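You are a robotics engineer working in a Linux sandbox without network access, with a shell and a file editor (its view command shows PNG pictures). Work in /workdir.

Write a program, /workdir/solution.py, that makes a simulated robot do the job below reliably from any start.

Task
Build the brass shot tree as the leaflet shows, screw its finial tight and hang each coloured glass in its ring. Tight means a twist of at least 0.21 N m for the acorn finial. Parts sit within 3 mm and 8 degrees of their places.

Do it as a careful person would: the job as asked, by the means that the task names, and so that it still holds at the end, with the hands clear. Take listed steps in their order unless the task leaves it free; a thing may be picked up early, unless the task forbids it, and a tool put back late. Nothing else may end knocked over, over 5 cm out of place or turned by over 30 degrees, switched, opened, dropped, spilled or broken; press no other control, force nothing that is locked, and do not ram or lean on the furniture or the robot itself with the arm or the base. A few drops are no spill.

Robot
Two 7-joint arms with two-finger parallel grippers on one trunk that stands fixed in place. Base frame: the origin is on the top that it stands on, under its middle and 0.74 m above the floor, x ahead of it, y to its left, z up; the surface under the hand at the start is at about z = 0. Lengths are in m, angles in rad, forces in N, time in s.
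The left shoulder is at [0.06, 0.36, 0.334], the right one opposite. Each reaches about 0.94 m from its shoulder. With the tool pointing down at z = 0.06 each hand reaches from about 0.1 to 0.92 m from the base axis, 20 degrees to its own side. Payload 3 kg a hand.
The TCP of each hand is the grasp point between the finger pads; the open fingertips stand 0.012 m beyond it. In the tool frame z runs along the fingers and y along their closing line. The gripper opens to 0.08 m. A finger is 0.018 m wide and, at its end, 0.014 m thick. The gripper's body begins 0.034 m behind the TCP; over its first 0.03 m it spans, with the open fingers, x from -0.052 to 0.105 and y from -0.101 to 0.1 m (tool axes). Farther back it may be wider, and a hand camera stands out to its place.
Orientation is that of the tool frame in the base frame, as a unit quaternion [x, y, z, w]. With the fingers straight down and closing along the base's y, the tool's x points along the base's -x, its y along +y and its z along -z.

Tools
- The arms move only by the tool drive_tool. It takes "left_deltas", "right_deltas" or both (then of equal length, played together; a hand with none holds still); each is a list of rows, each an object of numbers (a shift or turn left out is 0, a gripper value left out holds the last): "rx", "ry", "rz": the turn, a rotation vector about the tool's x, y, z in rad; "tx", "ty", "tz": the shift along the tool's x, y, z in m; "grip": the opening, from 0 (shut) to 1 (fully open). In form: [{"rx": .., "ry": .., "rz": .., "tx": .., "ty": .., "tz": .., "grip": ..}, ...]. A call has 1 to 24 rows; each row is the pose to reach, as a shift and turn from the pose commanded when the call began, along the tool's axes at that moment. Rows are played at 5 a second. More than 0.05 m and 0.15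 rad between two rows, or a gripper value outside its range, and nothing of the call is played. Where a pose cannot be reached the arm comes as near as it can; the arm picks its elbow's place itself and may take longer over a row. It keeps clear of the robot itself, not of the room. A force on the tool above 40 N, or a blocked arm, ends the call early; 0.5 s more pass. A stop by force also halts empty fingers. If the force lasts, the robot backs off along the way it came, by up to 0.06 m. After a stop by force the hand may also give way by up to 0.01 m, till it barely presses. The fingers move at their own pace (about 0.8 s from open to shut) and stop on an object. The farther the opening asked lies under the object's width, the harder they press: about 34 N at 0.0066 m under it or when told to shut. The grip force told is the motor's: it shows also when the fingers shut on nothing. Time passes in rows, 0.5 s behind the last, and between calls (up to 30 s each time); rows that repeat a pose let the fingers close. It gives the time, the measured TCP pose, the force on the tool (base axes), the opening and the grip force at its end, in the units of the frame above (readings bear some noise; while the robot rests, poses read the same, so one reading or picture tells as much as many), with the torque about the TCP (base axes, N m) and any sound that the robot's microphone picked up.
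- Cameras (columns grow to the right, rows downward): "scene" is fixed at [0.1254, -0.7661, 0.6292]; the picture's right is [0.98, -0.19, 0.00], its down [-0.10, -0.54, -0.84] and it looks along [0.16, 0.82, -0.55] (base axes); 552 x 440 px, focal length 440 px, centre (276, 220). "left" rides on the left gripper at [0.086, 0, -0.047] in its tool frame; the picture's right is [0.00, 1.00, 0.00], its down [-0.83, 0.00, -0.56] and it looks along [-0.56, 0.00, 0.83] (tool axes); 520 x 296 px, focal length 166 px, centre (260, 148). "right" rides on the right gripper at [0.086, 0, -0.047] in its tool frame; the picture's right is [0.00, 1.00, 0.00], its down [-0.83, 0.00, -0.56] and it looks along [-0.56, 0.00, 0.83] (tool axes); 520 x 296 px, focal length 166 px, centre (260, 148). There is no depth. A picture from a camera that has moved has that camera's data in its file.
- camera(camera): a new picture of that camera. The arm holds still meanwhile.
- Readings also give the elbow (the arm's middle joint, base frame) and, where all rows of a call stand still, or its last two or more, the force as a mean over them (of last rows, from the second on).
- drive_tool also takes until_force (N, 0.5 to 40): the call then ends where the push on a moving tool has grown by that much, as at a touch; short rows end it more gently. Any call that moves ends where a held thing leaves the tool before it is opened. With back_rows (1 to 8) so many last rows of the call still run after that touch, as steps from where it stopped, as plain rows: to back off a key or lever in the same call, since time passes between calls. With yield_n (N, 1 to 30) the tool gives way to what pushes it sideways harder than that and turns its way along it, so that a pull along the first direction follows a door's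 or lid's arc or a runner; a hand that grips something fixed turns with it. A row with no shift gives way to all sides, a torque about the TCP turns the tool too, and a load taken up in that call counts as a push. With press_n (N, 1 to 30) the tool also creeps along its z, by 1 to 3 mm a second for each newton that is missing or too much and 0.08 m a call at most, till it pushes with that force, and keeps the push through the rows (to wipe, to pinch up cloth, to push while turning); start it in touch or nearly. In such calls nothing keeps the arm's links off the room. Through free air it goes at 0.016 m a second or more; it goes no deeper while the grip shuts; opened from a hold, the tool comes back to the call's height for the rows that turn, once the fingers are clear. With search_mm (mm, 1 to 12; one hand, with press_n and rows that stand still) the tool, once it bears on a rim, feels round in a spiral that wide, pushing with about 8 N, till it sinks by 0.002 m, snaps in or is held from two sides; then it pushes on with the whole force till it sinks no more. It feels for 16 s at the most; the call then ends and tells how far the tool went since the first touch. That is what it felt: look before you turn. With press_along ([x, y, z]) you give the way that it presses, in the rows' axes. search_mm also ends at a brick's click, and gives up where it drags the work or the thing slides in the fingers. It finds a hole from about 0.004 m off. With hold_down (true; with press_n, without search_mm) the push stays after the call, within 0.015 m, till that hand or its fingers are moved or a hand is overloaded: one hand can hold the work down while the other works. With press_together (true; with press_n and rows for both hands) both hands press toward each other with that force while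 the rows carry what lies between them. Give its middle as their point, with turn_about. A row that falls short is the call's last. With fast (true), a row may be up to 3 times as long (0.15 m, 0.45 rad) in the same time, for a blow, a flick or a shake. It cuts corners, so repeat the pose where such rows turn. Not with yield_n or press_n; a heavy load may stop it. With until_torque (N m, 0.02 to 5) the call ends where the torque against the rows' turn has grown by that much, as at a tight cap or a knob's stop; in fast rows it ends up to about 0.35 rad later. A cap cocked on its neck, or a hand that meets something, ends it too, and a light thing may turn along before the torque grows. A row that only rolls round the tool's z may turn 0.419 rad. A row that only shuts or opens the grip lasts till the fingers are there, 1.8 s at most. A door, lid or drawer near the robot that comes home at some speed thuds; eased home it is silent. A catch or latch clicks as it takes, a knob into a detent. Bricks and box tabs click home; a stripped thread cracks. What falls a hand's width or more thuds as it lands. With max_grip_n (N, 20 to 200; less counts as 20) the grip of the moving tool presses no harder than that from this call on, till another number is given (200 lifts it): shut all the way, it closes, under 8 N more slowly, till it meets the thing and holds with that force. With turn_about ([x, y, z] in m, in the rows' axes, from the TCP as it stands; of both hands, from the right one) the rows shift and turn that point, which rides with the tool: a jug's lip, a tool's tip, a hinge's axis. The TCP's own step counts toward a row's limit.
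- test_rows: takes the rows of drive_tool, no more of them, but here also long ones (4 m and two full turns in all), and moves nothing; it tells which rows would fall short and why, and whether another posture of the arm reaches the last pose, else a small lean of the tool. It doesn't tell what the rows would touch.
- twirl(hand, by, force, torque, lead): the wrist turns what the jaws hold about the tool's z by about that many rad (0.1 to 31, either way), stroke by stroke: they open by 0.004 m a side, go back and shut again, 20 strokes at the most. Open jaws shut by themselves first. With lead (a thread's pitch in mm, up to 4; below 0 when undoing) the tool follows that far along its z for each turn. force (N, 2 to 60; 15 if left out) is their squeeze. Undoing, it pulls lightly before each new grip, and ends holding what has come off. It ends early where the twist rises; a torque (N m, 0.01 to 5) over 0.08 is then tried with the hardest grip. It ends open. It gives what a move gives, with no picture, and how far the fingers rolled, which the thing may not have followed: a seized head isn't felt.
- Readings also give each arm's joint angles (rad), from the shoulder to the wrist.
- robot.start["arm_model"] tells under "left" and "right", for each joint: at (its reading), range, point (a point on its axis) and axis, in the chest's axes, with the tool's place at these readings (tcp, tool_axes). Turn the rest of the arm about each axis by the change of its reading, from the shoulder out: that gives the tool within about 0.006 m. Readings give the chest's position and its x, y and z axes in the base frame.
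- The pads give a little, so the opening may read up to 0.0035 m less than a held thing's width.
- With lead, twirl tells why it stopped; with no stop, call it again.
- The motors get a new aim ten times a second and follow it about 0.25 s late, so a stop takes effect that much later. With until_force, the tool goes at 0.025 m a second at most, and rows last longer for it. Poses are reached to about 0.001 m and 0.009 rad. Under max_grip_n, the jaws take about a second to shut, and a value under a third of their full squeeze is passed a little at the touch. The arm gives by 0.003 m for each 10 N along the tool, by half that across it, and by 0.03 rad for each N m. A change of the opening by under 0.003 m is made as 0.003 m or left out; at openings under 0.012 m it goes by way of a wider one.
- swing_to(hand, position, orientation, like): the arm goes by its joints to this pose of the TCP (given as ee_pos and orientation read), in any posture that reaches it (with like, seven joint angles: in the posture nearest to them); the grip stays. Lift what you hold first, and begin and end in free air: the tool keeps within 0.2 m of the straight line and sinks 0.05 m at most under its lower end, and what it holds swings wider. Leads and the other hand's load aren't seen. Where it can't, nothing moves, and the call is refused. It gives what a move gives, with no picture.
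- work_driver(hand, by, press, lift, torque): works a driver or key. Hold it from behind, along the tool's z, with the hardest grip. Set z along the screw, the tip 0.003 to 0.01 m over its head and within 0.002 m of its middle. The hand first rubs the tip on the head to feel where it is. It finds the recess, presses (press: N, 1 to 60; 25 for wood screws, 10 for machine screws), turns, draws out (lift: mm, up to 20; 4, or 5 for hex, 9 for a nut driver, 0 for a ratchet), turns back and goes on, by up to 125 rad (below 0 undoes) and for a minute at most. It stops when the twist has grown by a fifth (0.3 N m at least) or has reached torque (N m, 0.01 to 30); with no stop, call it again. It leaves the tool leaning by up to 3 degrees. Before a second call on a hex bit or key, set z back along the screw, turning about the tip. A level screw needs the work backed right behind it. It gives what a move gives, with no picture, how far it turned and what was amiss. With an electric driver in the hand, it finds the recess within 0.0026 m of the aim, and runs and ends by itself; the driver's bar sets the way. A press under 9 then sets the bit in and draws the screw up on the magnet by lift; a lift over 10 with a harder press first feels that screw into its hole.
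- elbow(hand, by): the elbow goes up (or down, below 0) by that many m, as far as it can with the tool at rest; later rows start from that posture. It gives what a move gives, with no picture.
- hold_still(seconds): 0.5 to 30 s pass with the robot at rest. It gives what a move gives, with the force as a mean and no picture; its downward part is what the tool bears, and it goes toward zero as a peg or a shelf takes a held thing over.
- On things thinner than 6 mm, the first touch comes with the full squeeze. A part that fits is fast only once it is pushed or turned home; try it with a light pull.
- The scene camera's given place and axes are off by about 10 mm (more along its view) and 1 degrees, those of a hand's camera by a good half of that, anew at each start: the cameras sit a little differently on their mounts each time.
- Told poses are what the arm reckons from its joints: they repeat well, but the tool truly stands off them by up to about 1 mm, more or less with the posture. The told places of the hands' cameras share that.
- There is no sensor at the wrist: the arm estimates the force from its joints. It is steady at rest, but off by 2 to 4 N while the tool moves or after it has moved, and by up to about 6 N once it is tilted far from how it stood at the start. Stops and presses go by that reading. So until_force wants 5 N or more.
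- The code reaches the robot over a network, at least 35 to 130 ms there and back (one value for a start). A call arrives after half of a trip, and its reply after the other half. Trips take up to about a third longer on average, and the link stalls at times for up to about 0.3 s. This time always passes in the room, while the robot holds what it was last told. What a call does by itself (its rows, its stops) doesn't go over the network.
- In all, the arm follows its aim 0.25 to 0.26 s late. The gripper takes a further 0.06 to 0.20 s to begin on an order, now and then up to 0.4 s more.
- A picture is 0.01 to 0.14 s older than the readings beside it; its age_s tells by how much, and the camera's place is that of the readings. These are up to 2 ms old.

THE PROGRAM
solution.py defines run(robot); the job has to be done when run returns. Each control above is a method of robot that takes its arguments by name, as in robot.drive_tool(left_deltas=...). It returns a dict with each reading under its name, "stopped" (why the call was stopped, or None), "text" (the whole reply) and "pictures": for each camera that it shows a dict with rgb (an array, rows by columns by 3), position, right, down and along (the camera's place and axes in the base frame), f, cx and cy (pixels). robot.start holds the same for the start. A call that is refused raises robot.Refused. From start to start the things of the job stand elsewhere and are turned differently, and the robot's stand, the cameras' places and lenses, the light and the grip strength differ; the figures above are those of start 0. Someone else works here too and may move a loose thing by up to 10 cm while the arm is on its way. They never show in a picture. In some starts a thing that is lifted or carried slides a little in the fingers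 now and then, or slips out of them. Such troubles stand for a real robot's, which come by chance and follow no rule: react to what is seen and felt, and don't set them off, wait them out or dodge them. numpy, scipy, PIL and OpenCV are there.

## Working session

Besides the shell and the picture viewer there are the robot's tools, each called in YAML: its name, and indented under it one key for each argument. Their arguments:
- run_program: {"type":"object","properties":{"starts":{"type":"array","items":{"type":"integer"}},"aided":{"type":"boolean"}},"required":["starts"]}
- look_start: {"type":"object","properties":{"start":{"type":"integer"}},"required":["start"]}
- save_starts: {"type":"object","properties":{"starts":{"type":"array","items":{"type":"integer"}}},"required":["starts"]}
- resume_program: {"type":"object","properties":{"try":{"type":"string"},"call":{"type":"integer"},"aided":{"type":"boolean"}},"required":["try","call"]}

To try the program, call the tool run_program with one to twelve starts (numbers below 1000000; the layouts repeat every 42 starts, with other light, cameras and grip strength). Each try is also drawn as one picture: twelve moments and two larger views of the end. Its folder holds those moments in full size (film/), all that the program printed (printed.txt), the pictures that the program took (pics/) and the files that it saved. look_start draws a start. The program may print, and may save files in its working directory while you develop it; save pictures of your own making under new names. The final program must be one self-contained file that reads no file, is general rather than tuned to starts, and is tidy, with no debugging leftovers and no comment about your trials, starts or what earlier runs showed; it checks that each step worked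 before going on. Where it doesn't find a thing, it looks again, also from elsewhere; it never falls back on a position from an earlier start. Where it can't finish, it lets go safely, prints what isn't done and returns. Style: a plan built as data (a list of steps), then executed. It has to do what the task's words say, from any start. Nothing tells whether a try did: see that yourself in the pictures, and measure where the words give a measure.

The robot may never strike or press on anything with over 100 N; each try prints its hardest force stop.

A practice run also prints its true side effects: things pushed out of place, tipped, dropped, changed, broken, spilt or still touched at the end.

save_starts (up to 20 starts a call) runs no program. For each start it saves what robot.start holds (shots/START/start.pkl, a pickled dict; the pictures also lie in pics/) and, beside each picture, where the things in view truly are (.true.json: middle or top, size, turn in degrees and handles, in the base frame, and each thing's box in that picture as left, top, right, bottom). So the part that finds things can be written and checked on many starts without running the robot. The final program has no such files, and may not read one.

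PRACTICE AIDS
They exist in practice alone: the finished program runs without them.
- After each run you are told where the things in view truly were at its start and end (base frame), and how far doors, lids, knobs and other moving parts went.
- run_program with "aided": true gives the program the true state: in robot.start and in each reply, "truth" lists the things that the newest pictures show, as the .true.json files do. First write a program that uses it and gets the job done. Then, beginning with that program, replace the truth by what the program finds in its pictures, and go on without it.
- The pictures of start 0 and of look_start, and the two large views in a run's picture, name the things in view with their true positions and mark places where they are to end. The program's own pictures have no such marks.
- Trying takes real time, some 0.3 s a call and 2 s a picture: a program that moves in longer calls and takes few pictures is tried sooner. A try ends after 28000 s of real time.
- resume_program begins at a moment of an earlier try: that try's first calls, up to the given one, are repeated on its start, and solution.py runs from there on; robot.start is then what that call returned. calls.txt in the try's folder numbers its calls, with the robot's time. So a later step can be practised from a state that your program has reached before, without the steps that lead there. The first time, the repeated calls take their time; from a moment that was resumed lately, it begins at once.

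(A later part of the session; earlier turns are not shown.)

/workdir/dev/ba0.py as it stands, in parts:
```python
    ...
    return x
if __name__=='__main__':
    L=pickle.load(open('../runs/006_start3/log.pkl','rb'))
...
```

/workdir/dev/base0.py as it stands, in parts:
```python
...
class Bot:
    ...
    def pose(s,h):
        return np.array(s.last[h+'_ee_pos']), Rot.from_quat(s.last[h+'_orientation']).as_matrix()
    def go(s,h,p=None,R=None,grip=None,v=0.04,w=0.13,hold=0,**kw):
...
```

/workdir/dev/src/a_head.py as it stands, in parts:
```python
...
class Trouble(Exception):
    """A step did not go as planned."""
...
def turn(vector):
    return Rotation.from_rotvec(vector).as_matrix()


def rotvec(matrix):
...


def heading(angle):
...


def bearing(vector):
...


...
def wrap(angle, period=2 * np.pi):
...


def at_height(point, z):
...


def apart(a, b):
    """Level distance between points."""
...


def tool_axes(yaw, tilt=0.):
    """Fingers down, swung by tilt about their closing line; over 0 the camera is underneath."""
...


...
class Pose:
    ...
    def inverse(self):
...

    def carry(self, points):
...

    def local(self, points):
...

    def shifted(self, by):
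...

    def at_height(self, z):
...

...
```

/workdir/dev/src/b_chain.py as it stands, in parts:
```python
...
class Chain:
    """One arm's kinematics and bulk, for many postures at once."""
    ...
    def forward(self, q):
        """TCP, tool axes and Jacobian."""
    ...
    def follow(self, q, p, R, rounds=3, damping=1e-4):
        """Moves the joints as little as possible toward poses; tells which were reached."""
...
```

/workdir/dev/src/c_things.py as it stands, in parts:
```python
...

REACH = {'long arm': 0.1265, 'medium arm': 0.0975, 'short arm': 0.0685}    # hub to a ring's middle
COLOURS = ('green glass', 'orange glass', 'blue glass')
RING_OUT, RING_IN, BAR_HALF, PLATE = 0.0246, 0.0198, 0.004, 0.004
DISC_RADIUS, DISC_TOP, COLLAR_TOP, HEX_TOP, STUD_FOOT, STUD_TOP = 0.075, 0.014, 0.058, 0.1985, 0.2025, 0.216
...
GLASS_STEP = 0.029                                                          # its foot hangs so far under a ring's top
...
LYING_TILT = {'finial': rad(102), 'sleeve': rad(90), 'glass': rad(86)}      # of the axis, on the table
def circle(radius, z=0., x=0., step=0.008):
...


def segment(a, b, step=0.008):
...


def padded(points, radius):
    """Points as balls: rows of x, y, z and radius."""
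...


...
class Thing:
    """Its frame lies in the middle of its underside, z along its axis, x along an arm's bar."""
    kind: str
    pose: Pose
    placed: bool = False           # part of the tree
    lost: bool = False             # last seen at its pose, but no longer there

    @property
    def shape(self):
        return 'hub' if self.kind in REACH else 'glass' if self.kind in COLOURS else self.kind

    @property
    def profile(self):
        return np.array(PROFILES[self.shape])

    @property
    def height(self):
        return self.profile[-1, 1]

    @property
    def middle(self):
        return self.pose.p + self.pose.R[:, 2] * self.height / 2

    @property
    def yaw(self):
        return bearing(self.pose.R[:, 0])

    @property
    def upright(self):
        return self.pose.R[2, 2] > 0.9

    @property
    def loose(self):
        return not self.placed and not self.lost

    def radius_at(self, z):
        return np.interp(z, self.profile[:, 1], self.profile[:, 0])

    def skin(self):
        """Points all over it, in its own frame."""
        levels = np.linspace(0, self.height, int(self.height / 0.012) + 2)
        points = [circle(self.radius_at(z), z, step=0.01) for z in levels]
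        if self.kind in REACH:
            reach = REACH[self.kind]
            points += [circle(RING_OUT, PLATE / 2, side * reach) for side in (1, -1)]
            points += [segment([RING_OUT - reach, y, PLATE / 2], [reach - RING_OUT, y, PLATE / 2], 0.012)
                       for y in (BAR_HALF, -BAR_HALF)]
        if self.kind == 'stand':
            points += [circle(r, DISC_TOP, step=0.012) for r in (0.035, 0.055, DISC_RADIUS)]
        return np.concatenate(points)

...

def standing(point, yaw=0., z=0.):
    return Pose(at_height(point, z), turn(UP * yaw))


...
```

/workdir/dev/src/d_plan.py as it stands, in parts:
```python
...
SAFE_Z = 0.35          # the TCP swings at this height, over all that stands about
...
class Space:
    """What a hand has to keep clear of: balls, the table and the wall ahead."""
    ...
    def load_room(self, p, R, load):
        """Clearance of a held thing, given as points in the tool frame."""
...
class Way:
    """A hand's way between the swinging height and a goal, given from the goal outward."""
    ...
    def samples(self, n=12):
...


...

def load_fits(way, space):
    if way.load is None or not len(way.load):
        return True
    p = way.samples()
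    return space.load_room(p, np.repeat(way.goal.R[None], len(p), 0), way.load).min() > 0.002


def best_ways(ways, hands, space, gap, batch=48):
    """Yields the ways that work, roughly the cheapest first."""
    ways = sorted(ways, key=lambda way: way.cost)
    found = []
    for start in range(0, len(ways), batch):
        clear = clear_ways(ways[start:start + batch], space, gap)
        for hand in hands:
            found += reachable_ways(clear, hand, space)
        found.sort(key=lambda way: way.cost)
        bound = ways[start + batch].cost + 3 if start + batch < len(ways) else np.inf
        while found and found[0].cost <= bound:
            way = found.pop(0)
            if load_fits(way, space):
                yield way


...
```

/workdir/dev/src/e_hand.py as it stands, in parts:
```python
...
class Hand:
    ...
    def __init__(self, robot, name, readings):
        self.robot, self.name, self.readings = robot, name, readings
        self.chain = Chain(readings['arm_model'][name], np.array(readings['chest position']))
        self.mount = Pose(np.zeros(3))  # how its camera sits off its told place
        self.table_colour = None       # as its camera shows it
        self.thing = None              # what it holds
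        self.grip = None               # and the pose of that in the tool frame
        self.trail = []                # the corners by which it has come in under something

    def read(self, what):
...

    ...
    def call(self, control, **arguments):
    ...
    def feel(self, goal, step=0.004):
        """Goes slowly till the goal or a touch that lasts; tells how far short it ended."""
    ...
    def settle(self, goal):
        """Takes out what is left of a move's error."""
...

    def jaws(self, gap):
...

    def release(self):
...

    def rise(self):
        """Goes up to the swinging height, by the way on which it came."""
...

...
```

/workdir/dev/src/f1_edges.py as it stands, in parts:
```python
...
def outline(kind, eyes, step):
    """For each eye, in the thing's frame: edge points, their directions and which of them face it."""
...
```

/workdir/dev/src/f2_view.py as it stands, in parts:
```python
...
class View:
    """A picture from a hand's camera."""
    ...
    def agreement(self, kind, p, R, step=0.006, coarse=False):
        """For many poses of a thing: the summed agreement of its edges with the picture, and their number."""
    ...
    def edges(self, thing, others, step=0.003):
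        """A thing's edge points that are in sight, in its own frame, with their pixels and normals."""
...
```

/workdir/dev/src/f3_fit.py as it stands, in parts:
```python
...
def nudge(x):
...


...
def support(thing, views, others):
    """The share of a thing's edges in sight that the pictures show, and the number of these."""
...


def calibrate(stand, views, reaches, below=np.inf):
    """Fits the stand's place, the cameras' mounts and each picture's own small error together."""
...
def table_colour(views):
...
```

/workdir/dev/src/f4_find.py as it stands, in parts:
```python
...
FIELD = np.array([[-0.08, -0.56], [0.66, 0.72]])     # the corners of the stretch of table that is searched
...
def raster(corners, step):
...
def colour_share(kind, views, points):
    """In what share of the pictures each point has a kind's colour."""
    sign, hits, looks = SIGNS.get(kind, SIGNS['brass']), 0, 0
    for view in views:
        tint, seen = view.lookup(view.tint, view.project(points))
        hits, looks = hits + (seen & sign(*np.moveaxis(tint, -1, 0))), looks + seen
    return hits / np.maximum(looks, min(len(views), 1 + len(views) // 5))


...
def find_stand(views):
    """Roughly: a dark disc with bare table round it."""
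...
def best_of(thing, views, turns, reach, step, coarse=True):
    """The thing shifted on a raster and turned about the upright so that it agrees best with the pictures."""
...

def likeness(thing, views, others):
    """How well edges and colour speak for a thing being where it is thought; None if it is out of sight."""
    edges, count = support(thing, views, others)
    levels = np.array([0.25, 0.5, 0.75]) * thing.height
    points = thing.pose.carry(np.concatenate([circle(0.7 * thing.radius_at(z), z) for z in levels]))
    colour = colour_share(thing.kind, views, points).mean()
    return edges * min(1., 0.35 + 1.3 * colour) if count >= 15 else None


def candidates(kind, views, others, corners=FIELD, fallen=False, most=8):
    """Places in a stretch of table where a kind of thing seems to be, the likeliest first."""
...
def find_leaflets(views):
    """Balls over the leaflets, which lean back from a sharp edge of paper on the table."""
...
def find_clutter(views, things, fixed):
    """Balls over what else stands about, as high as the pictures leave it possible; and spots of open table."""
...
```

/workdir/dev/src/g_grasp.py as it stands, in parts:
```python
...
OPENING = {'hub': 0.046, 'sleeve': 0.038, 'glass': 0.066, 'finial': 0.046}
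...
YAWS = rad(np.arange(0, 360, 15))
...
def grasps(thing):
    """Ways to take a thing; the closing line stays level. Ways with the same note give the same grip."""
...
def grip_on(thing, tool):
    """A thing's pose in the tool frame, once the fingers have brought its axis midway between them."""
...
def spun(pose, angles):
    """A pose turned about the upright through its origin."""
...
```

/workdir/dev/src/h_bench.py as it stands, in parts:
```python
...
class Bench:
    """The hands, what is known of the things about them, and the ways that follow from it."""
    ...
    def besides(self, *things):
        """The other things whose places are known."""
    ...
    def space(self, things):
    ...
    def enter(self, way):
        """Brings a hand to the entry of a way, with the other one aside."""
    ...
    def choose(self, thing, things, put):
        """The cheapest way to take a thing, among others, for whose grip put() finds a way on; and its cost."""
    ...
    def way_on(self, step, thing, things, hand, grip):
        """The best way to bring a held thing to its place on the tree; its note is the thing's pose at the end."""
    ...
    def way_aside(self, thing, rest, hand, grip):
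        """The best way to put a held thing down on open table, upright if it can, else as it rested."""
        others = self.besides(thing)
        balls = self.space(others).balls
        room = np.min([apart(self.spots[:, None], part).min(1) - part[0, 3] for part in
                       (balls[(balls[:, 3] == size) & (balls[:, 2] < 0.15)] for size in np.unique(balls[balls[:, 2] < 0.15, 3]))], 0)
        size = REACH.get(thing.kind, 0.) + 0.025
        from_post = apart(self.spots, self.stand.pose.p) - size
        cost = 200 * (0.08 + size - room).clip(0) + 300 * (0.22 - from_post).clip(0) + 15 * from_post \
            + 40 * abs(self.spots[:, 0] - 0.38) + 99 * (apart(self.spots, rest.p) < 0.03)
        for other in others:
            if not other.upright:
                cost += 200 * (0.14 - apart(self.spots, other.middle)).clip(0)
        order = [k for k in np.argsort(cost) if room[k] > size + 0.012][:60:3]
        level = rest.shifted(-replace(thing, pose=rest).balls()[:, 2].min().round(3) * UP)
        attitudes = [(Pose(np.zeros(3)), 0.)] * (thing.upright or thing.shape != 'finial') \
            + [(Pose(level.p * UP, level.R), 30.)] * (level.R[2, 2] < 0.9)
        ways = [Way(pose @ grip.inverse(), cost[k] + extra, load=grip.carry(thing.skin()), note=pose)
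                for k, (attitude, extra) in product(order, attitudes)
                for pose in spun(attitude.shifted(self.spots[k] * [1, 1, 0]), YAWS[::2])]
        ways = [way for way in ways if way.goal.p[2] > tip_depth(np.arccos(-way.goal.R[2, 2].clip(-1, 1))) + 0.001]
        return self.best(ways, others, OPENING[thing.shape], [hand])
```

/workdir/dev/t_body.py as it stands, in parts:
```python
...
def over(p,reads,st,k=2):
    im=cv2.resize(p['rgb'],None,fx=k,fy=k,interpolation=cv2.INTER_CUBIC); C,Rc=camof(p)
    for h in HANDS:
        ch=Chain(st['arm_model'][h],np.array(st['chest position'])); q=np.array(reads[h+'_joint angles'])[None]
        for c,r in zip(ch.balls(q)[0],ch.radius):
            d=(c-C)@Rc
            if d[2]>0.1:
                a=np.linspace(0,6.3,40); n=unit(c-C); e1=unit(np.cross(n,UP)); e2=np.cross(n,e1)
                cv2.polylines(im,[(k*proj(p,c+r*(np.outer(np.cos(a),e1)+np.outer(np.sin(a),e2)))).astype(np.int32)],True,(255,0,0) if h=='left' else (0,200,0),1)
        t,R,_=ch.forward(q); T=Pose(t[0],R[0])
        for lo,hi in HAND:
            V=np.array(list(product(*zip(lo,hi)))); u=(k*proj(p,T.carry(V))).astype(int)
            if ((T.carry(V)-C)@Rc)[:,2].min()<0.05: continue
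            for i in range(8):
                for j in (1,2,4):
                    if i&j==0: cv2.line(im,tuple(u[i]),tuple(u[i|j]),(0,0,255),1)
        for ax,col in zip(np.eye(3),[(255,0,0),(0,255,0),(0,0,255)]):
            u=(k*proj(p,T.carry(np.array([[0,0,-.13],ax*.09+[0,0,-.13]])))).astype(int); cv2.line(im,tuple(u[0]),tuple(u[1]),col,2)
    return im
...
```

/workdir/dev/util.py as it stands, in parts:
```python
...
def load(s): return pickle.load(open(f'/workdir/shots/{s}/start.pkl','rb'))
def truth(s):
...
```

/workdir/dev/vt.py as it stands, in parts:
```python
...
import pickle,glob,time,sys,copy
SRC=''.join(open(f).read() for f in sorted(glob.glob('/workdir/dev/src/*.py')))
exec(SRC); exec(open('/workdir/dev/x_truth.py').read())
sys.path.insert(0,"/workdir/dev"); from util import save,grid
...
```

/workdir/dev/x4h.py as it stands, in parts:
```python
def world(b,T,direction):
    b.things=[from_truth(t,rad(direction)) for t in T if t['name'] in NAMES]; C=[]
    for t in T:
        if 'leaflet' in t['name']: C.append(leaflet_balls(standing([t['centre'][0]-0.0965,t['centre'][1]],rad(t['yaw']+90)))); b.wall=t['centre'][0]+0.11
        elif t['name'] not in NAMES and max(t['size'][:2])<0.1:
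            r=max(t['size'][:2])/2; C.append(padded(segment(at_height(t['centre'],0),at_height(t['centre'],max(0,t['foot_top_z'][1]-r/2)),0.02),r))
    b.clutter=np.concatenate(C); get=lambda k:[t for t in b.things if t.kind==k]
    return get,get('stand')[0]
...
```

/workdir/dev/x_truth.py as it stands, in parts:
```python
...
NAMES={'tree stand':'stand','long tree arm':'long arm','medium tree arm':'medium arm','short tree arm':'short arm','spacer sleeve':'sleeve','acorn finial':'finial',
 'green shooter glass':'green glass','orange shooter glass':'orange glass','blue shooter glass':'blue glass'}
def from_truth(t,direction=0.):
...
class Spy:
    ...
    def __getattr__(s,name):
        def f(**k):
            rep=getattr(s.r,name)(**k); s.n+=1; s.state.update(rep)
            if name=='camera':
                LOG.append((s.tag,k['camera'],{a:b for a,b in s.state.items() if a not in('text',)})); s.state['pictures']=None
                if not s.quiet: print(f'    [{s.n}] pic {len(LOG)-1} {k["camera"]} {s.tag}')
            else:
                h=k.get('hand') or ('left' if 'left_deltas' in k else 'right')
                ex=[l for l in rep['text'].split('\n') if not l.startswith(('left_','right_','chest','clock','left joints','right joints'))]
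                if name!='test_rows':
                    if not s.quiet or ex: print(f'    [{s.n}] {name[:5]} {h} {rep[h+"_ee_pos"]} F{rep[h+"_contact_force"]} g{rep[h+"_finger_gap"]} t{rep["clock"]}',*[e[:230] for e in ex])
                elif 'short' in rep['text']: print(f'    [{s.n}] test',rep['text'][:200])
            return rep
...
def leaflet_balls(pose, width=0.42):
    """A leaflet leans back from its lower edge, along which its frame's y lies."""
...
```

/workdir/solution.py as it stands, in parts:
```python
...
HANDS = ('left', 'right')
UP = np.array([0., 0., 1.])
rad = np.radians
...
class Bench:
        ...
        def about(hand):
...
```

```bash
cd /workdir/dev; python - <<'E'
def sub(f,a,b):
    s=open(f).read(); assert a in s,(f,a); open(f,'w').write(s.replace(a,b))
s=open('src/d_plan.py').read()
i=s.index('def load_fits'); j=s.index('def best_ways')
s=s[:i]+'''def load_fits(way, space):
    """Whether a held thing keeps clear of all that it doesn't already lie against at the goal."""
    if way.load is None or not len(way.load):
        return True
    p = way.samples(60)
    against = cKDTree(way.goal.carry(way.load)).query(space.balls[:, :3])[0] < space.balls[:, 3] + 0.007
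    rest = Space(space.balls[~against], space.wall)
    return rest.load_room(p, np.repeat(way.goal.R[None], len(p), 0), way.load).min() > 0.004


'''+s[j:]
open('src/d_plan.py','w').write(s)
s=open('src/c_things.py').read()
i=s.index('    def skin(self)'); j=s.index('def standing')
s=s[:i]+'''    @property
    def skin(self):
        return skin_of(self.kind)

    def balls(self):
        return padded(self.pose.carry(self.skin), 0.001)


@lru_cache(None)
def skin_of(kind):
    """Points all over a thing, in its own frame."""
    thing = Thing(kind, None)
    levels = np.linspace(0, thing.height, int(thing.height / 0.012) + 2)
    points = [circle(thing.radius_at(z), z, step=0.01) for z in levels]
    if kind in REACH:
        reach = REACH[kind]
        points += [circle(RING_OUT, PLATE / 2, side * reach) for side in (1, -1)]
        points += [segment([RING_OUT - reach, y, PLATE / 2], [reach - RING_OUT, y, PLATE / 2], 0.012)
                   for y in (BAR_HALF, -BAR_HALF)]
    if kind == 'stand':
        points += [circle(r, DISC_TOP, step=0.012) for r in (0.035, 0.055, DISC_RADIUS)]
    return np.concatenate(points)


'''+s[j:]
open('src/c_things.py','w').write(s)
E
sed -i 's/\.skin()/.skin/g' src/*.py
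cat > src/i_eyes.py <<'E'


# ------------------------------------------------------------------- the eyes

OUTLOOKS = {  # x, y, and the hand's yaw and tilt in degrees
    'right': [(0.42, -0.44, 0, -25), (0.52, -0.17, 30, -34), (0.38, 0.08, 70, -20), (0.22, -0.1, 130, -15)],
    'left': [(0.42, 0.46, 0, -25), (0.52, 0.2, -30, -34), (0.33, -0.2, -70, -20), (0.22, 0.14, -130, -15)]}
PARTS = (*COLOURS, *COLOURS, 'sleeve', 'sleeve', *REACH, 'finial')
LENS = np.array([0.086, 0., -0.047])
IN_HAND = np.array([0.002, 0.0004, 0.002, 0.01, 0.04, 0.05])
ON_TREE = np.array([0.0015, 0.0015, 0.0015, 0.012, 0.012, 0.05])
AT_STUD = np.array([0.003, 0.003, 0.0007, 0.002, 0.002, 0.])


class Eyes:
    """Keeps what the bench knows in step with what the hands' cameras show."""

    def __init__(self, bench):
        self.bench = bench
        self.dice = np.random.default_rng(0)

    def look(self, hand):
        bench, picture = self.bench, hand.call('camera', camera=hand.name)['pictures'][hand.name]
        return View(hand, picture, np.concatenate([bench.trunk, bench.leaflets, bench.other(hand).balls()]))

    def look_from(self, ways, hands):
        """A picture from the best of some outlooks, in a list that is empty if none can be reached."""
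        way = self.bench.best(ways, self.bench.besides(), 0.08, [hand for hand in hands if not hand.thing])
        if not way:
            return []
        self.bench.enter(way)
        if way.hand.gap < 0.07:
            way.hand.jaws(0.08)
        if way.goal.p[2] < SAFE_Z - 0.02:
            way.hand.move(way.goal)
        return [self.look(way.hand)]

    def tour(self, stray=0.):
        """Pictures of the whole table; with stray, from somewhere else than usual."""
        views = []
        for hand in self.bench.hands[::-1]:
            for x, y, yaw, tilt in OUTLOOKS[hand.name]:
                dx, dy, spin = stray * self.dice.uniform(-1, 1, 3) * [0.05, 0.1, 30]
                pose = Pose(np.array([min(x + dx, 0.52), y + dy, SAFE_Z - 0.01]), tool_axes(rad(yaw + spin), rad(tilt)))
                views += self.look_from([Way(pose)], [hand])
        return views

    def look_round(self, point, count=3):
        """Pictures down onto a point from several sides."""
        views, first = [], self.dice.uniform(0, 2 * np.pi)
        for side in first + np.arange(count) * 2 * np.pi / count:
            ways = [Way(Pose(at_height(point + reach * heading(side) - R @ LENS, SAFE_Z - 0.01), R), 100 * (0.13 - reach))
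                    for R in (tool_axes(yaw, rad(-20)) for yaw in YAWS[::2]) for reach in (0.13, 0.06)]
            views += views and self.look_from(ways, [views[-1].hand]) or self.look_from(ways, self.bench.hands)
        return views

    def look_at_post(self):
        """Close pictures of the post's top: from straight above, for its hexagon, and as a held part meets it."""
        views, foot = [], self.bench.stand.pose.p
        for hand, side in product(self.bench.hands, (-80, 0, 80)):
            ways = []
            for stray in range(-40, 41, 20):
                R = tool_axes(bearing(foot - hand.chain.shoulder) + rad(side + stray), rad(-8 if side else 0))
                p = at_height(foot, 0.283) - R @ LENS if side else at_height(foot, 0.245)
                ways.append(Way(Pose(p, R), abs(stray) / 20))
            views += self.look_from(ways, [hand])
        return views

    def find_hexagon(self, views):
        stand = self.bench.stand
        fits = [fit(replace(stand, pose=pose), views, [], reaches=(4, 3, 2, 2, 1.5, 1.5))
                for pose in spun(stand.pose, rad([0, 20, 40]))]
        stand.pose = max(fits, key=lambda guess: support(guess, views, [])[0]).pose

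    def survey(self, stray):
        """Finds the stand, sets the cameras right on it, and finds the parts and what stands about."""
        bench = self.bench
        bench.things = []
        views = self.tour(stray)
        for hand in bench.hands:
            hand.table_colour = table_colour([view for view in views if view.hand is hand])
        stand = bench.stand = find_stand(views)
        if not stand:
            raise Trouble('the stand was not seen')
        calibrate(stand, views, (10, 8, 6, 3, 2), below=0.02)
        calibrate(stand, views, (4, 3, 2, 1.5))
        stand.placed, bench.things, bench.leaflets = True, [stand], find_leaflets(views)
        if len(bench.leaflets):
            bench.wall = np.median(bench.leaflets[bench.leaflets[:, 2] < 0, 0]) + 0.19
        for view in views:
            view.bodies = np.concatenate([view.bodies, bench.leaflets])
        close = self.look_at_post()
        views += close
        calibrate(stand, views, (6, 4, 3, 2), below=0.06)
        self.find_hexagon(close)
        calibrate(stand, views, (3, 2, 2, 1.5, 1.5))
        if support(stand, close, [])[0] < 0.55:
            raise Trouble('the stand was not seen clearly')
        for kind in dict.fromkeys(PARTS):
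            found = candidates(kind, views, bench.besides(), fallen=kind == 'finial')
            found = [thing for score, thing in found if score > 0.45]
            for _ in range(PARTS.count(kind)):
                found = [thing for thing in found if all(apart(thing.middle, t.middle) > 0.018 for t in bench.besides())]
                bench.things.append(found[0] if found else Thing(kind, standing(stand.pose.p), lost=True))
        for thing in bench.things:
            if thing.lost and not self.pick_out(thing, views, FIELD, 0.5):
                self.search(thing)
        bench.clutter, bench.spots = find_clutter(views, bench.things, np.concatenate([bench.trunk, bench.leaflets]))

    def confirm(self, thing, views, spread=ON_TABLE, least=0.4):
        """Whether a thing is about where it is thought to be; if so, its pose is set right."""
        others = self.bench.besides(thing)
        guess = fit(thing, views, others, spread, reaches=(5, 3, 2, 1.5, 1.5))
        if (likeness(guess, views, others) or 0.) < least:
            return False
        thing.pose, thing.lost = guess.pose, False
        return True

    def check_neighbours(self, view, point):
        """Marks as lost the loose things near a point whose places show no trace of them."""
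        for thing in self.bench.besides(view.hand.thing):
            if thing.loose and 0.01 < apart(thing.middle, point) < 0.2:
                others = self.bench.besides(thing)
                if len(view.edges(thing, others)[0]) > 0.7 * len(outline(thing.kind, thing.pose.local(view.camera.p)[None], 0.003)[2].nonzero()[0]):
                    thing.lost = not self.confirm(replace(thing), [view], least=0.2) if False else (likeness(fit(thing, [view], others), [view], others) or 1.) < 0.2

    def pick_out(self, thing, views, corners, least):
        """Looks for a lost thing, standing or fallen, in a stretch of table."""
        corners = np.clip(corners, *FIELD)
        others = self.bench.besides(thing)
        found = [entry for fallen in (False, True)[:1 + (thing.shape in LYING_TILT)]
                 for entry in candidates(thing.kind, views, others, corners, fallen, most=5)]
        score, best = max(found, key=lambda entry: entry[0], default=(0., None))
        if score > least:
            thing.pose, thing.lost = best.pose, False
        return not thing.lost

    def search(self, thing):
        """Looks for a lost thing round where it was, then all over the table."""
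        if thing is self.bench.stand:
            return self.find_tree()
        last = thing.middle
        views = self.look_round(last)
        if thing.placed and self.confirm(thing, views, ON_TREE):
            return
        thing.placed = False
        if self.pick_out(thing, views, [last[:2] - 0.2, last[:2] + 0.2], 0.55):
            return
        for least in (0.52, 0.42):
            views += self.tour(1.)
            if self.pick_out(thing, views, FIELD, least):
                return
        raise Trouble(f'the {thing.kind} was not found')

    def find_tree(self):
        """Finds the stand anew, with all that is on it."""
        bench, stand = self.bench, self.bench.stand
        parts = [thing for thing in bench.besides(stand) if thing.placed]
        views = self.look_round(stand.pose.p, 4)
        found = find_stand(views)
        if not found:
            raise Trouble('the stand was not found')
        found = fit(found, views, [], reaches=(8, 6, 4, 3, 2, 1.5))
        shift = Pose(found.pose.p - stand.pose.p)
        if parts:
            arm = next(thing for thing in parts if thing.kind == 'long arm')
            guess = best_of(replace(arm, pose=shift @ arm.pose), views, rad(np.arange(-90, 90, 1.)), 0., 1.)
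            shift = guess.pose @ arm.pose.inverse()
        for thing in [stand] + parts:
            thing.pose = shift @ thing.pose
        stand.lost = False
        if not parts:
            self.find_hexagon(self.look_at_post())

    def check_grip(self, view):
        """Measures how the held thing sits in the fingers."""
        hand, thing, tool = view.hand, view.hand.thing, view.tool
        others = self.bench.besides(thing)
        slides = np.array([(x, 0., z, 0., pitch, 0.) for x, z in raster([[-0.006] * 2, [0.007] * 2], 0.0015)[..., :2].reshape(-1, 2)
                           for pitch in rad([-8, -4, 0, 4, 8])])
        poses = [tool @ nudge(slide) @ hand.grip for slide in slides]
        sums, counts = view.agreement(thing.kind, np.array([p.p for p in poses]), np.array([p.R for p in poses]), coarse=True)
        starts = thing, replace(thing, pose=poses[(sums / (counts + 0.3 * counts.max() + 1)).argmax()])
        fits = [fit(start, [view], others, IN_HAND, tool, (4, 3, 2, 1.5, 1.5)) for start in starts]
        scores = [support(guess, [view], others)[0] - 0.04 * k for k, guess in enumerate(fits)]
        if max(scores) > 0.3:
            thing.pose = fits[np.argmax(scores)].pose
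            hand.grip = tool.inverse() @ thing.pose
        return max(scores) > 0.3

    def sight(self, step, view):
        """A step's place as one picture shows it, so that the errors of arm and camera drop out."""
        bench = self.bench
        base = next(thing for thing in bench.things if thing.kind == step.on)
        others = bench.besides(base)
        if base is bench.stand:
            guess = fit(base, [view], others, AT_STUD, Pose(at_height(base.pose.p, STUD_TOP)), (4, 3, 2, 1.5, 1.5))
        else:
            guess = fit(best_of(base, [view], rad(np.arange(-6, 6.1, 0.5)), 0., 1.), [view], others, ON_TREE)
        if support(guess, [view], others)[0] < 0.35:
            bench.stand.lost = True
            raise Trouble(f'the {base.kind} is not where it was')
        if base is not bench.stand:
            base.pose = guess.pose
            return step.place([guess])
        return standing(guess.pose.carry(HEX_TOP * UP), step.place([base]).R[:, 0] @ [0, 0, 0] + bearing(step.place([base]).R[:, 0]), step.z)
E
cat > src/j_job.py <<'E'


# -------------------------------------------------------------------- the job

@dataclass(frozen=True)
class Step:
    action: str                    # the method of Job that does it
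    kind: str = ''                 # the part
    on: str = 'stand'              # what carries it, and the part's place in the frame of that
    x: float = 0.
    z: float = 0.
    degrees: float = 0.

    def __str__(self):
        return f'{self.action} the {self.kind or "parts"}'

    def place(self, things):
        base = next(thing for thing in things if thing.kind == self.on)
        point = base.pose.carry(np.array([self.x, 0., self.z]))
        return standing(point, base.yaw + rad(self.degrees), point[2])


PLAN = [
    Step('find'),
    Step('lay_out'),
    Step('thread', 'long arm', z=0.058),
    Step('thread', 'sleeve', z=0.076),
    Step('thread', 'medium arm', z=0.122, degrees=60),
    Step('thread', 'sleeve', z=0.140),
    Step('thread', 'short arm', z=0.186, degrees=120),
    Step('set_on', 'finial', z=0.2115),
    Step('tighten', 'finial', z=0.204),
    *(Step('hang', colour, on=arm, x=side * REACH[arm], z=PLATE - GLASS_STEP)
      for colour, arm in zip(COLOURS, REACH) for side in (1, -1)),
    Step('inspect'),
]
MOUNTS = [step for step in PLAN if step.action in ('thread', 'set_on', 'hang')]
TRIES = 9
TORQUE, PITCH = 0.28, 1.25         # N m for the finial, with a margin; mm a turn


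class Job:
    def __init__(self, robot):
        self.bench = Bench(robot)
        self.eyes = Eyes(self.bench)
        self.parts = {}            # the thing that each step has used
        self.attempt = 0

    def carry_out(self, step):
        for self.attempt in range(TRIES):
            try:
                self.recover()
                return getattr(self, step.action)(step)
            except Trouble as trouble:
                print(f'{step}: {trouble}')
        raise Trouble(f'could not {step}')

    def recover(self):
        for hand in self.bench.hands:
            hand.rise()
        for thing in self.bench.things:
            if thing.lost:
                self.eyes.search(thing)

    def let_go(self):
        """Puts down what is held and takes the hands clear."""
        for hand in self.bench.hands:
            for move in [self.put_aside] * 2 + [self.bench.park] * 2:
                try:
                    if hand.thing or move == self.bench.park:
                        move(hand)
                except Trouble as trouble:
                    print(f'letting go: {trouble}')

    # making room

    def find(self, step):
        self.eyes.survey(stray=float(self.attempt > 0))

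    def stages(self, stand):
        """Yields each step still to be done, with the tree as it will then be."""
        tree = [stand] + [thing for thing in self.bench.besides(self.bench.stand) if thing.placed]
        for step in MOUNTS:
            if step not in self.parts or not self.parts[step].placed:
                yield step, tree
                tree = tree + [Thing(step.kind, step.place(tree))]

    def spares(self):
        """The loose things, in the order in which they are used: the nearest to the post first."""
        loose = [thing for thing in self.bench.things if thing.loose and all(hand.thing is not thing for hand in self.bench.hands)]
        return sorted(loose, key=lambda thing: apart(thing.middle, self.bench.stand.pose.p))

    def in_the_way(self, stand):
        """The loose things that the growing tree would touch or shut in."""
        spares, found = self.spares(), []
        for count, (step, tree) in enumerate(self.stages(stand)):
            thing = next(thing for thing in spares if thing.kind == step.kind)
            spares.remove(thing)
            coming = [part for part in tree if not part.placed]
            if count and coming and apart(thing.middle, stand.pose.p) < 0.25 + REACH.get(thing.kind, 0.):
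                distance = cKDTree(np.concatenate([part.balls() for part in coming])[:, :3]).query(thing.balls()[:, :3])[0]
                way = self.bench.best(grasps(thing), tree, OPENING[thing.shape])
                if distance.min() < 0.016 or not way or way.cost > 22:
                    found.append(thing)
        return found

    def lay_out(self, step):
        """Chooses along which corners of the post's hexagon the long arm is to lie."""
        bench = self.bench

        def effort(stand):
            total = 30 * len(self.in_the_way(stand))
            for mount, tree in self.stages(stand):
                thing = Thing(mount.kind, mount.place(tree))
                if bench.space([]).load_room(thing.pose.p[None], thing.pose.R[None], thing.skin)[0] < 0.008:
                    total += 1000
                if thing.shape in ('hub', 'glass'):
                    usual = sorted({way.note: way for way in grasps(thing) if not way.out}.values(), key=lambda way: way.cost)
                    ways = ((grasp, bench.way_on(mount, thing, tree, hand, grip_on(thing, grasp.goal)))
                            for grasp in usual[:12] for hand in bench.hands)
                    total += min((grasp.cost + way.cost for grasp, way in islice((pair for pair in ways if pair[1]), 2)), default=500)
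            return total

        bench.stand.pose = min((replace(bench.stand, pose=pose) for pose in spun(bench.stand.pose, rad([0, 60, 120]))), key=effort).pose

    def set_aside(self, thing, depth=0):
        rest = thing.pose
        self.put_aside(self.take(thing, lambda hand, grip: self.bench.way_aside(thing, rest, hand, grip), depth + 1))

    def put_aside(self, hand):
        thing = hand.thing
        way = self.bench.way_aside(thing, hand.rest, hand, hand.grip)
        if not way:
            raise Trouble(f'there is no room to put the {thing.kind} down')
        self.bench.enter(way)
        view = self.eyes.look(hand)
        self.eyes.check_grip(view)
        self.eyes.check_neighbours(view, way.note.p)
        goal = way.note @ hand.grip.inverse()
        hand.move(goal.shifted(0.025 * UP))
        if hand.feel(goal, step=0.002) > 0.006:
            raise Trouble(f'the {thing.kind} met something on its way down')
        hand.release()
        thing.pose = way.note
        hand.move(goal.shifted(0.07 * UP))
        thing.lost = not self.eyes.confirm(thing, [self.eyes.look(hand)])
        self.recover()

    # taking a part

    def take(self, thing, put, depth=0):
        """Picks a thing up so that put() has a way on; first moves it or its neighbours if need be."""
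        bench = self.bench
        for _ in range(3):
            way = bench.choose(thing, bench.besides(thing), put)[0]
            if way:
                self.grasp(thing, way)
                return way.hand
            blockers = bench.blockers(thing) or [thing] * (depth == 0)
            if depth > 2 or not blockers:
                break
            for other in blockers:
                self.set_aside(other, depth)
        raise Trouble(f'there is no way to take the {thing.kind}')

    def grasp(self, thing, way):
        hand, eyes = way.hand, self.eyes
        hold = thing.pose.inverse() @ way.goal

        def aim(view):
            if not eyes.confirm(thing, [view]):
                thing.lost = True
                raise Trouble(f'the {thing.kind} is not where it was')
            return thing.pose @ hold

        self.bench.enter(way)
        hand.jaws(OPENING[thing.shape])
        shifts = list(way.out[::-1]) or [0.07 * UP]
        hand.move(way.goal.shifted(shifts[0] + 0.05 * UP * bool(way.out)))
        view = eyes.look(hand)
        goal = aim(view)
        eyes.check_neighbours(view, thing.middle)
        if any(other.lost for other in self.bench.things):
            raise Trouble('a neighbour has been moved')
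        for shift in shifts[:len(way.out)] + [0 * UP]:
            short = hand.feel(goal.shifted(shift), step=0.005)
            if short > 0.004:
                thing.lost = True
                raise Trouble(f'the hand met something on its way to the {thing.kind}')
            hand.trail += [hand.pose] * bool(shift.any())
        hand.settle(aim(eyes.look(hand)))
        grip = grip_on(thing, hand.pose)
        hand.jaws(0.)
        width = 2 * thing.radius_at(grip.inverse().p[2])
        if not -0.005 < hand.gap - width < 0.003:
            hand.jaws(OPENING[thing.shape])
            thing.lost = True
            raise Trouble(f'the fingers did not close on the {thing.kind}')
        hand.thing, hand.grip, hand.rest = thing, grip, thing.pose
        if not way.out:
            hand.move(hand.pose.shifted(0.02 * UP), step=0.011)
        hand.rise()

    # putting it on the tree

    def fetch(self, step):
        """A hand with a step's part in it."""
        bench = self.bench
        for hand in bench.hands:
            if hand.thing is self.parts.get(step, hand):
                return hand
            if hand.thing:
                self.put_aside(hand)
        for thing in self.in_the_way(bench.stand):
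            self.set_aside(thing)
        thing = self.parts[step] = next(thing for thing in self.spares() if thing.kind == step.kind)
        return self.take(thing, lambda hand, grip: bench.way_on(step, thing, bench.besides(thing), hand, grip))

    def bring(self, step, hand):
        """Swings a held part over its place; plans again where it has slid in the fingers."""
        bench, thing = self.bench, hand.thing
        for _ in range(3):
            planned = hand.grip
            way = bench.way_on(step, thing, bench.besides(thing), hand, planned)
            if not way:
                break
            bench.enter(way)
            view = self.eyes.look(hand)
            self.eyes.sight(step, view)
            if not self.eyes.check_grip(view):
                break
            slide = planned.inverse() @ hand.grip
            if np.linalg.norm(slide.p) < 0.004 and np.linalg.norm(rotvec(slide.R)) < rad(5):
                return way
        self.put_aside(hand)
        raise Trouble(f'the {thing.kind} sat badly in the fingers')

    def line_up(self, step, hand, pose, twist):
        """Brings a held part in line with its place, a little above its mouth; gives the place as it is seen."""
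        for _ in range(4):
            hand.move(pose @ hand.grip.inverse())
            view = self.eyes.look(hand)
            place = self.eyes.sight(step, view)
            self.eyes.check_grip(view)
            yaw = bearing(pose.R[:, 0])
            if step.kind in REACH:
                yaw += wrap(bearing(place.R[:, 0]) + twist - yaw, np.pi)
            pose = standing(place.p, yaw, pose.p[2])
            if apart(hand.thing.pose.p, pose.p) < 0.002 and np.linalg.norm(rotvec(pose.R.T @ hand.thing.pose.R)) < rad(3):
                break
        hand.settle(pose @ hand.grip.inverse())
        return pose

    def mount(self, step, mouth, enough, push=0.):
        """Lowers a part into its place from over a mouth; it has to get down to a height that is enough."""
        if step in self.parts and self.parts[step].placed:
            return
        hand = self.fetch(step)
        thing, way = hand.thing, self.bring(step, hand)
        pose = way.note.at_height(mouth + 0.012)
        try:
            for twist in rad([0, 3.5, -3.5, 7, -7]):
                pose = self.line_up(step, hand, pose, twist)
                hand.feel(pose.at_height(mouth + 0.003) @ hand.grip.inverse())
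                hand.feel(pose.at_height(way.note.p[2] - push) @ hand.grip.inverse(), step=0.0025)
                if thing.pose.p[2] < max(enough, way.note.p[2] + 0.0015):
                    break
                print(f'{step}: it stopped at a height of {thing.pose.p[2]:.4f}')
                hand.move(hand.pose.shifted((pose.p[2] - thing.pose.p[2]) * UP), step=0.01)
            else:
                raise Trouble(f'the {thing.kind} does not go on')
            hand.release()
            hand.move(hand.pose.shifted(0.045 * UP), step=0.015)
        finally:
            if hand.thing is not thing:
                thing.pose = standing(step.place(self.bench.things).p, bearing(pose.R[:, 0]), step.place(self.bench.things).p[2])
                thing.placed = thing.lost = True
        if not self.eyes.confirm(thing, [self.eyes.look(hand)], ON_TREE):
            raise Trouble(f'the {thing.kind} is not seen in its place')

    def thread(self, step):
        self.mount(step, STUD_TOP, HEX_TOP - 0.006)

    def set_on(self, step):
        self.mount(step, STUD_TOP - 0.003, step.z + 0.002, push=0.002)

    def hang(self, step):
        height = step.place(self.bench.things).p[2]
        self.mount(step, height + GLASS_STEP, height + 0.004)

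    def tighten(self, step):
        bench = self.bench
        cap = next(mount for mount in MOUNTS if mount.kind == step.kind)
        self.set_on(cap)
        finial = self.parts[cap]
        top = at_height(bench.stand.pose.p, finial.pose.p[2] + 0.015)
        way = bench.best([Way(Pose(top, tool_axes(yaw))) for yaw in YAWS], [], OPENING['finial'])
        if not way:
            raise Trouble('no hand reaches the finial')
        hand = way.hand
        bench.enter(way)
        hand.jaws(OPENING['finial'])
        hand.move(way.goal.shifted(0.03 * UP))
        view = self.eyes.look(hand)
        if not self.eyes.confirm(finial, [view], ON_TREE):
            finial.lost = True
            raise Trouble('the finial is not on the post')
        goal = Pose(at_height(self.eyes.sight(step, view).p, max(top[2], step.z + 0.015)), way.goal.R)
        hand.feel(goal)
        hand.settle(goal)
        try:
            for _ in range(5):
                if 'torque' in (hand.call('twirl', hand=hand.name, by=31., force=15., torque=TORQUE, lead=PITCH)['stopped'] or ''):
                    break
                if hand.pose.p[2] < step.z + 0.0135:
                    hand.move(hand.pose.at_height(step.z + 0.016))
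            check = hand.call('twirl', hand=hand.name, by=3., force=30., torque=TORQUE)
        finally:
            hand.jaws(OPENING['finial'])
        hand.move(hand.pose.shifted(0.025 * UP))
        finial.pose = step.place(bench.things)
        if not self.eyes.confirm(finial, [self.eyes.look(hand)], ON_TREE) or finial.pose.p[2] > step.z + 0.003:
            raise Trouble('the finial is not down')
        if 'torque' not in (check['stopped'] or ''):
            raise Trouble('the finial is not tight')

    def inspect(self, step):
        """Looks the tree over; a glass that isn't in its ring is hung again."""
        for mount in MOUNTS:
            getattr(self, mount.action)(mount)
        views = self.eyes.look_round(self.bench.stand.pose.p, 4)
        for thing in self.parts.values():
            thing.lost = thing.shape == 'glass' and not self.eyes.confirm(thing, views, ON_TREE)
        if any(thing.lost for thing in self.parts.values()):
            raise Trouble('a glass is not seen in its ring')


def run(robot):
    job, steps = Job(robot), list(PLAN)
    try:
        while steps:
            job.carry_out(steps[0])
            steps.pop(0)
    except Trouble as trouble:
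        print(f'Stopped: {trouble}. Not done: {", ".join(map(str, steps))}.')
    finally:
        job.let_go()
    if not steps:
        print('The tree is built, its finial is tight and the six glasses hang in their rings.')
E
python - <<'E'
def sub(f,a,b):
    s=open(f).read(); assert a in s,(f,a); open(f,'w').write(s.replace(a,b))
f='/workdir/dev/src/i_eyes.py'
s=open(f).read(); i=s.index("                others = self.bench.besides(thing)\n                if len(view.edges"); j=s.index('    def pick_out')
s=s[:i]+'''                others = self.bench.besides(thing)
                if in_sight(thing, view, others) > 0.8:
                    thing.lost = (likeness(fit(thing, [view], others), [view], others) or 1.) < 0.2

'''+s[j:]
s=s.replace("return standing(guess.pose.carry(HEX_TOP * UP), step.place([base]).R[:, 0] @ [0, 0, 0] + bearing(step.place([base]).R[:, 0]), step.z)","return standing(guess.pose.carry(HEX_TOP * UP), base.yaw + rad(step.degrees), step.z)")
open(f,'w').write(s)
sub('/workdir/dev/src/f4_find.py','def likeness(','''def in_sight(thing, view, others):
    """The share of a thing's edges, of those that face a camera, that nothing hides."""
    facing = outline(thing.kind, thing.pose.local(view.camera.p)[None], 0.003)[2].sum()
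    return len(view.edges(thing, others)[0]) / facing


def likeness(''')
sub('/workdir/dev/src/e_hand.py',"        self.trail = []","        self.rest = None               # and the pose in which it was found\n        self.trail = []")
E
cat > mock.py <<'E'
# kinematic mock of the robot and stub eyes: tests the job layer on all layouts
import sys,time,pickle,glob,json,traceback
exec(''.join(open(f).read() for f in sorted(glob.glob('/workdir/dev/src/*.py')))); exec(open('/workdir/dev/x_truth.py').read())
sys.path.insert(0,'/workdir/dev'); import util
class Mock:
    class Refused(Exception): pass
    def __init__(s,n):
        s.start=util.load(n); s.r={k:v for k,v in s.start.items() if k not in('pictures','truth')}; s.ch={h:Chain(s.start['arm_model'][h],np.array(s.start['chest position'])) for h in HANDS}; s.calls=0; s.pics=0; s.job=None; s.notes=[]
    def pose(s,h): return Pose(np.array(s.r[h+'_ee_pos']),Rotation.from_quat(s.r[h+'_orientation']).as_matrix())
    def put(s,h,P,q):
        q2,ok=s.ch[h].follow(np.array(q)[None],P.p[None],P.R[None],8)
        if not ok[0]: s.notes.append('unreached'); p,R,_=s.ch[h].forward(q2); P=Pose(p[0],R[0])
        s.r[h+'_ee_pos']=P.p.tolist(); s.r[h+'_orientation']=Rotation.from_matrix(P.R).as_quat().tolist(); s.r[h+'_joint angles']=q2[0].tolist()
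    def reply(s,stopped=None): s.calls+=1; return dict(s.r,stopped=stopped,text='')
    def drive_tool(s,**k):
        for h in HANDS:
            P=s.pose(h); last=Pose(np.zeros(3))
            rows=k.get(h+'_deltas',[]); assert len(rows)<=24
            for r in rows:
                d=Pose(np.array([r['tx'],r['ty'],r['tz']]),turn([r['rx'],r['ry'],r['rz']])); assert np.linalg.norm(d.p-last.p)<=0.05; last=d
                s.put(h,P@d,s.r[h+'_joint angles'])
                if 'grip' in r:
                    g=r['grip']*0.08
                    if g==0:
                        t=min(s.job.bench.things,key=lambda t:np.linalg.norm(t.middle-P.p)); g=2*t.radius_at(t.pose.local(P.p)[2]); s.notes.append(h[0].upper()+':'+t.kind.split()[0][:3]+('%+d'%np.degrees(np.arctan2(-P.R[2,0],-P.R[2,2])) if P.R[2,2]>-0.999 else ''))
                    s.r[h+'_finger_gap']=g
        return s.reply()
    def swing_to(s,hand,position,orientation,like): s.put(hand,Pose(np.array(position),Rotation.from_quat(orientation).as_matrix()),like); return s.reply()
    def twirl(s,**k): return s.reply('the twist at the wrist rose to the torque asked for')
class V: pass
class StubEyes(Eyes):
    def look(s,hand): v=V(); v.hand=hand; hand.robot.pics+=1; return v
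    def survey(s,stray):
        b=s.bench; s.tour(); T=s.T; C=[]; L=[]
        b.things=[from_truth(t,s.dir) for t in T if t['name'] in NAMES]; b.stand=[t for t in b.things if t.kind=='stand'][0]; b.stand.placed=True
        for k in set(PARTS):
            for _ in range(PARTS.count(k)-sum(t.kind==k for t in b.things)): b.hands[0].robot.notes.append('(no '+k+')'); b.things.append(Thing(k,standing([0.2,0.18-0.07*len(b.things)%3*0.1])))
        for t in T:
            if 'leaflet' in t['name']: L.append(leaflet_balls(standing([t['centre'][0]-0.0965,t['centre'][1]],wrap(rad(t['yaw']+90),np.pi)))); b.wall=t['centre'][0]+0.11 if 'tree' in t['name'] else b.wall
            elif t['name'] not in NAMES and max(t['size'][:2])<0.1 and t['foot_top_z'][1]>0.035:
                r=max(t['size'][:2])/2+0.008; top=max(0.08,t['foot_top_z'][1]+0.01)
                C+=[padded(circle(rr,z,step=0.012)+at_height(t['centre'],0),0.008) for rr,z in [(r,z) for z in np.arange(top,0,-0.012)]+[(r/2,top)]]
        b.leaflets=np.concatenate(L); b.clutter=np.concatenate(C) if C else np.zeros((0,4)); s.look_at_post()
        P=np.concatenate([t.balls() for t in b.things]); b.spots=raster([[0.05,P[:,1].min()+0.01],[0.55,P[:,1].max()]],0.02).reshape(-1,3)
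    def confirm(s,thing,*a,**k): thing.lost=False; return True
    def check_neighbours(s,*a): pass
    def check_grip(s,v): return True
    def sight(s,step,v): return step.place(s.bench.things)
def trial(n,direction=None):
    m=Mock(n); job=m.job=Job(m); e=job.eyes=StubEyes(job.bench); e.T=util.truth(n); e.dir=np.random.default_rng(n+SEED).uniform(0,6.28) if direction is None else direction; t0=time.time(); TT=[]
    try:
        for step in PLAN: t1=time.time(); job.carry_out(step); TT.append(time.time()-t1)
        job.let_go(); res='ok'
    except Trouble as t: res='FAIL '+str(t)
    print(n,res,'calls',m.calls,'pics',m.pics,'cpu %.0f (lay %.0f)'%(time.time()-t0,TT[1]),*m.notes,flush=True); return job
SEED=int(sys.argv[2]) if len(sys.argv)>2 else 0; TRIES=2
if __name__=='__main__':
    for n in eval(sys.argv[1]): trial(n)
E
export OMP_NUM_THREADS=1 OPENBLAS_NUM_THREADS=1; timeout 550 python mock.py "[0,7]"
```

```text
Traceback (most recent call last):
  File "/workdir/dev/mock.py", line 58, in <module>
    for n in eval(sys.argv[1]): trial(n)
                                ~~~~~^^^
  File "/workdir/dev/mock.py", line 52, in trial
    for step in PLAN: t1=time.time(); job.carry_out(step); TT.append(time.time()-t1)
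                                      ~~~~~~~~~~~~~^^^^^^
  File "<string>", line 1478, in carry_out
  File "<string>", line 1710, in set_on
  File "<string>", line 1683, in mount
  File "<string>", line 1642, in fetch
  File "<string>", line 1588, in take
  File "<string>", line 1553, in set_aside
  File "<string>", line 1580, in take
  File "<string>", line 1166, in choose
  File "<string>", line 1553, in <lambda>
  File "<string>", line 1213, in way_aside
TypeError: can't multiply sequence by non-int of type 'numpy.bool'
```

```bash
cd /workdir/dev; python - <<'E'
def sub(f,a,b):
    s=open(f).read(); assert a in s,(f,a); open(f,'w').write(s.replace(a,b))
sub('src/c_things.py',"return self.pose.R[2, 2] > 0.9","return bool(self.pose.R[2, 2] > 0.9)")
sub('src/h_bench.py',"(level.R[2, 2] < 0.9)","int(level.R[2, 2] < 0.9)")
E
export OMP_NUM_THREADS=1 OPENBLAS_NUM_THREADS=1; timeout 550 python mock.py "[0,1]" & timeout 550 python mock.py "[7,3]"; wait
```

```text
7 ok calls 267 pics 84 cpu 49 (lay 13) L:fin-18 L:lon L:sle-12 R:med L:sle+12 R:sho+24 L:fin+12 R:gre-11 L:gre L:ora L:ora+12 L:blu-12 L:blu+12
0 ok calls 271 pics 84 cpu 56 (lay 14) R:lon-11 L:sle R:med L:sle+12 R:sho+12 L:ora+12 L:fin-11 R:gre+12 L:gre R:ora-48 R:ora L:blu-12 R:blu-12
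3 ok calls 281 pics 88 cpu 34 (lay 9) R:sle-48 R:fin+18 L:lon R:sle R:med L:sle+12 R:sho L:fin-11 L:gre-12 R:gre-12 L:ora-12 L:ora L:blu-12 R:blu
1 ok calls 273 pics 84 cpu 36 (lay 8) (no orange glass) L:lon-12 L:sle R:med L:sle R:sho+12 L:fin-18 R:ora-12 L:gre-48 L:gre+24 R:ora R:ora L:blu L:blu+36
```

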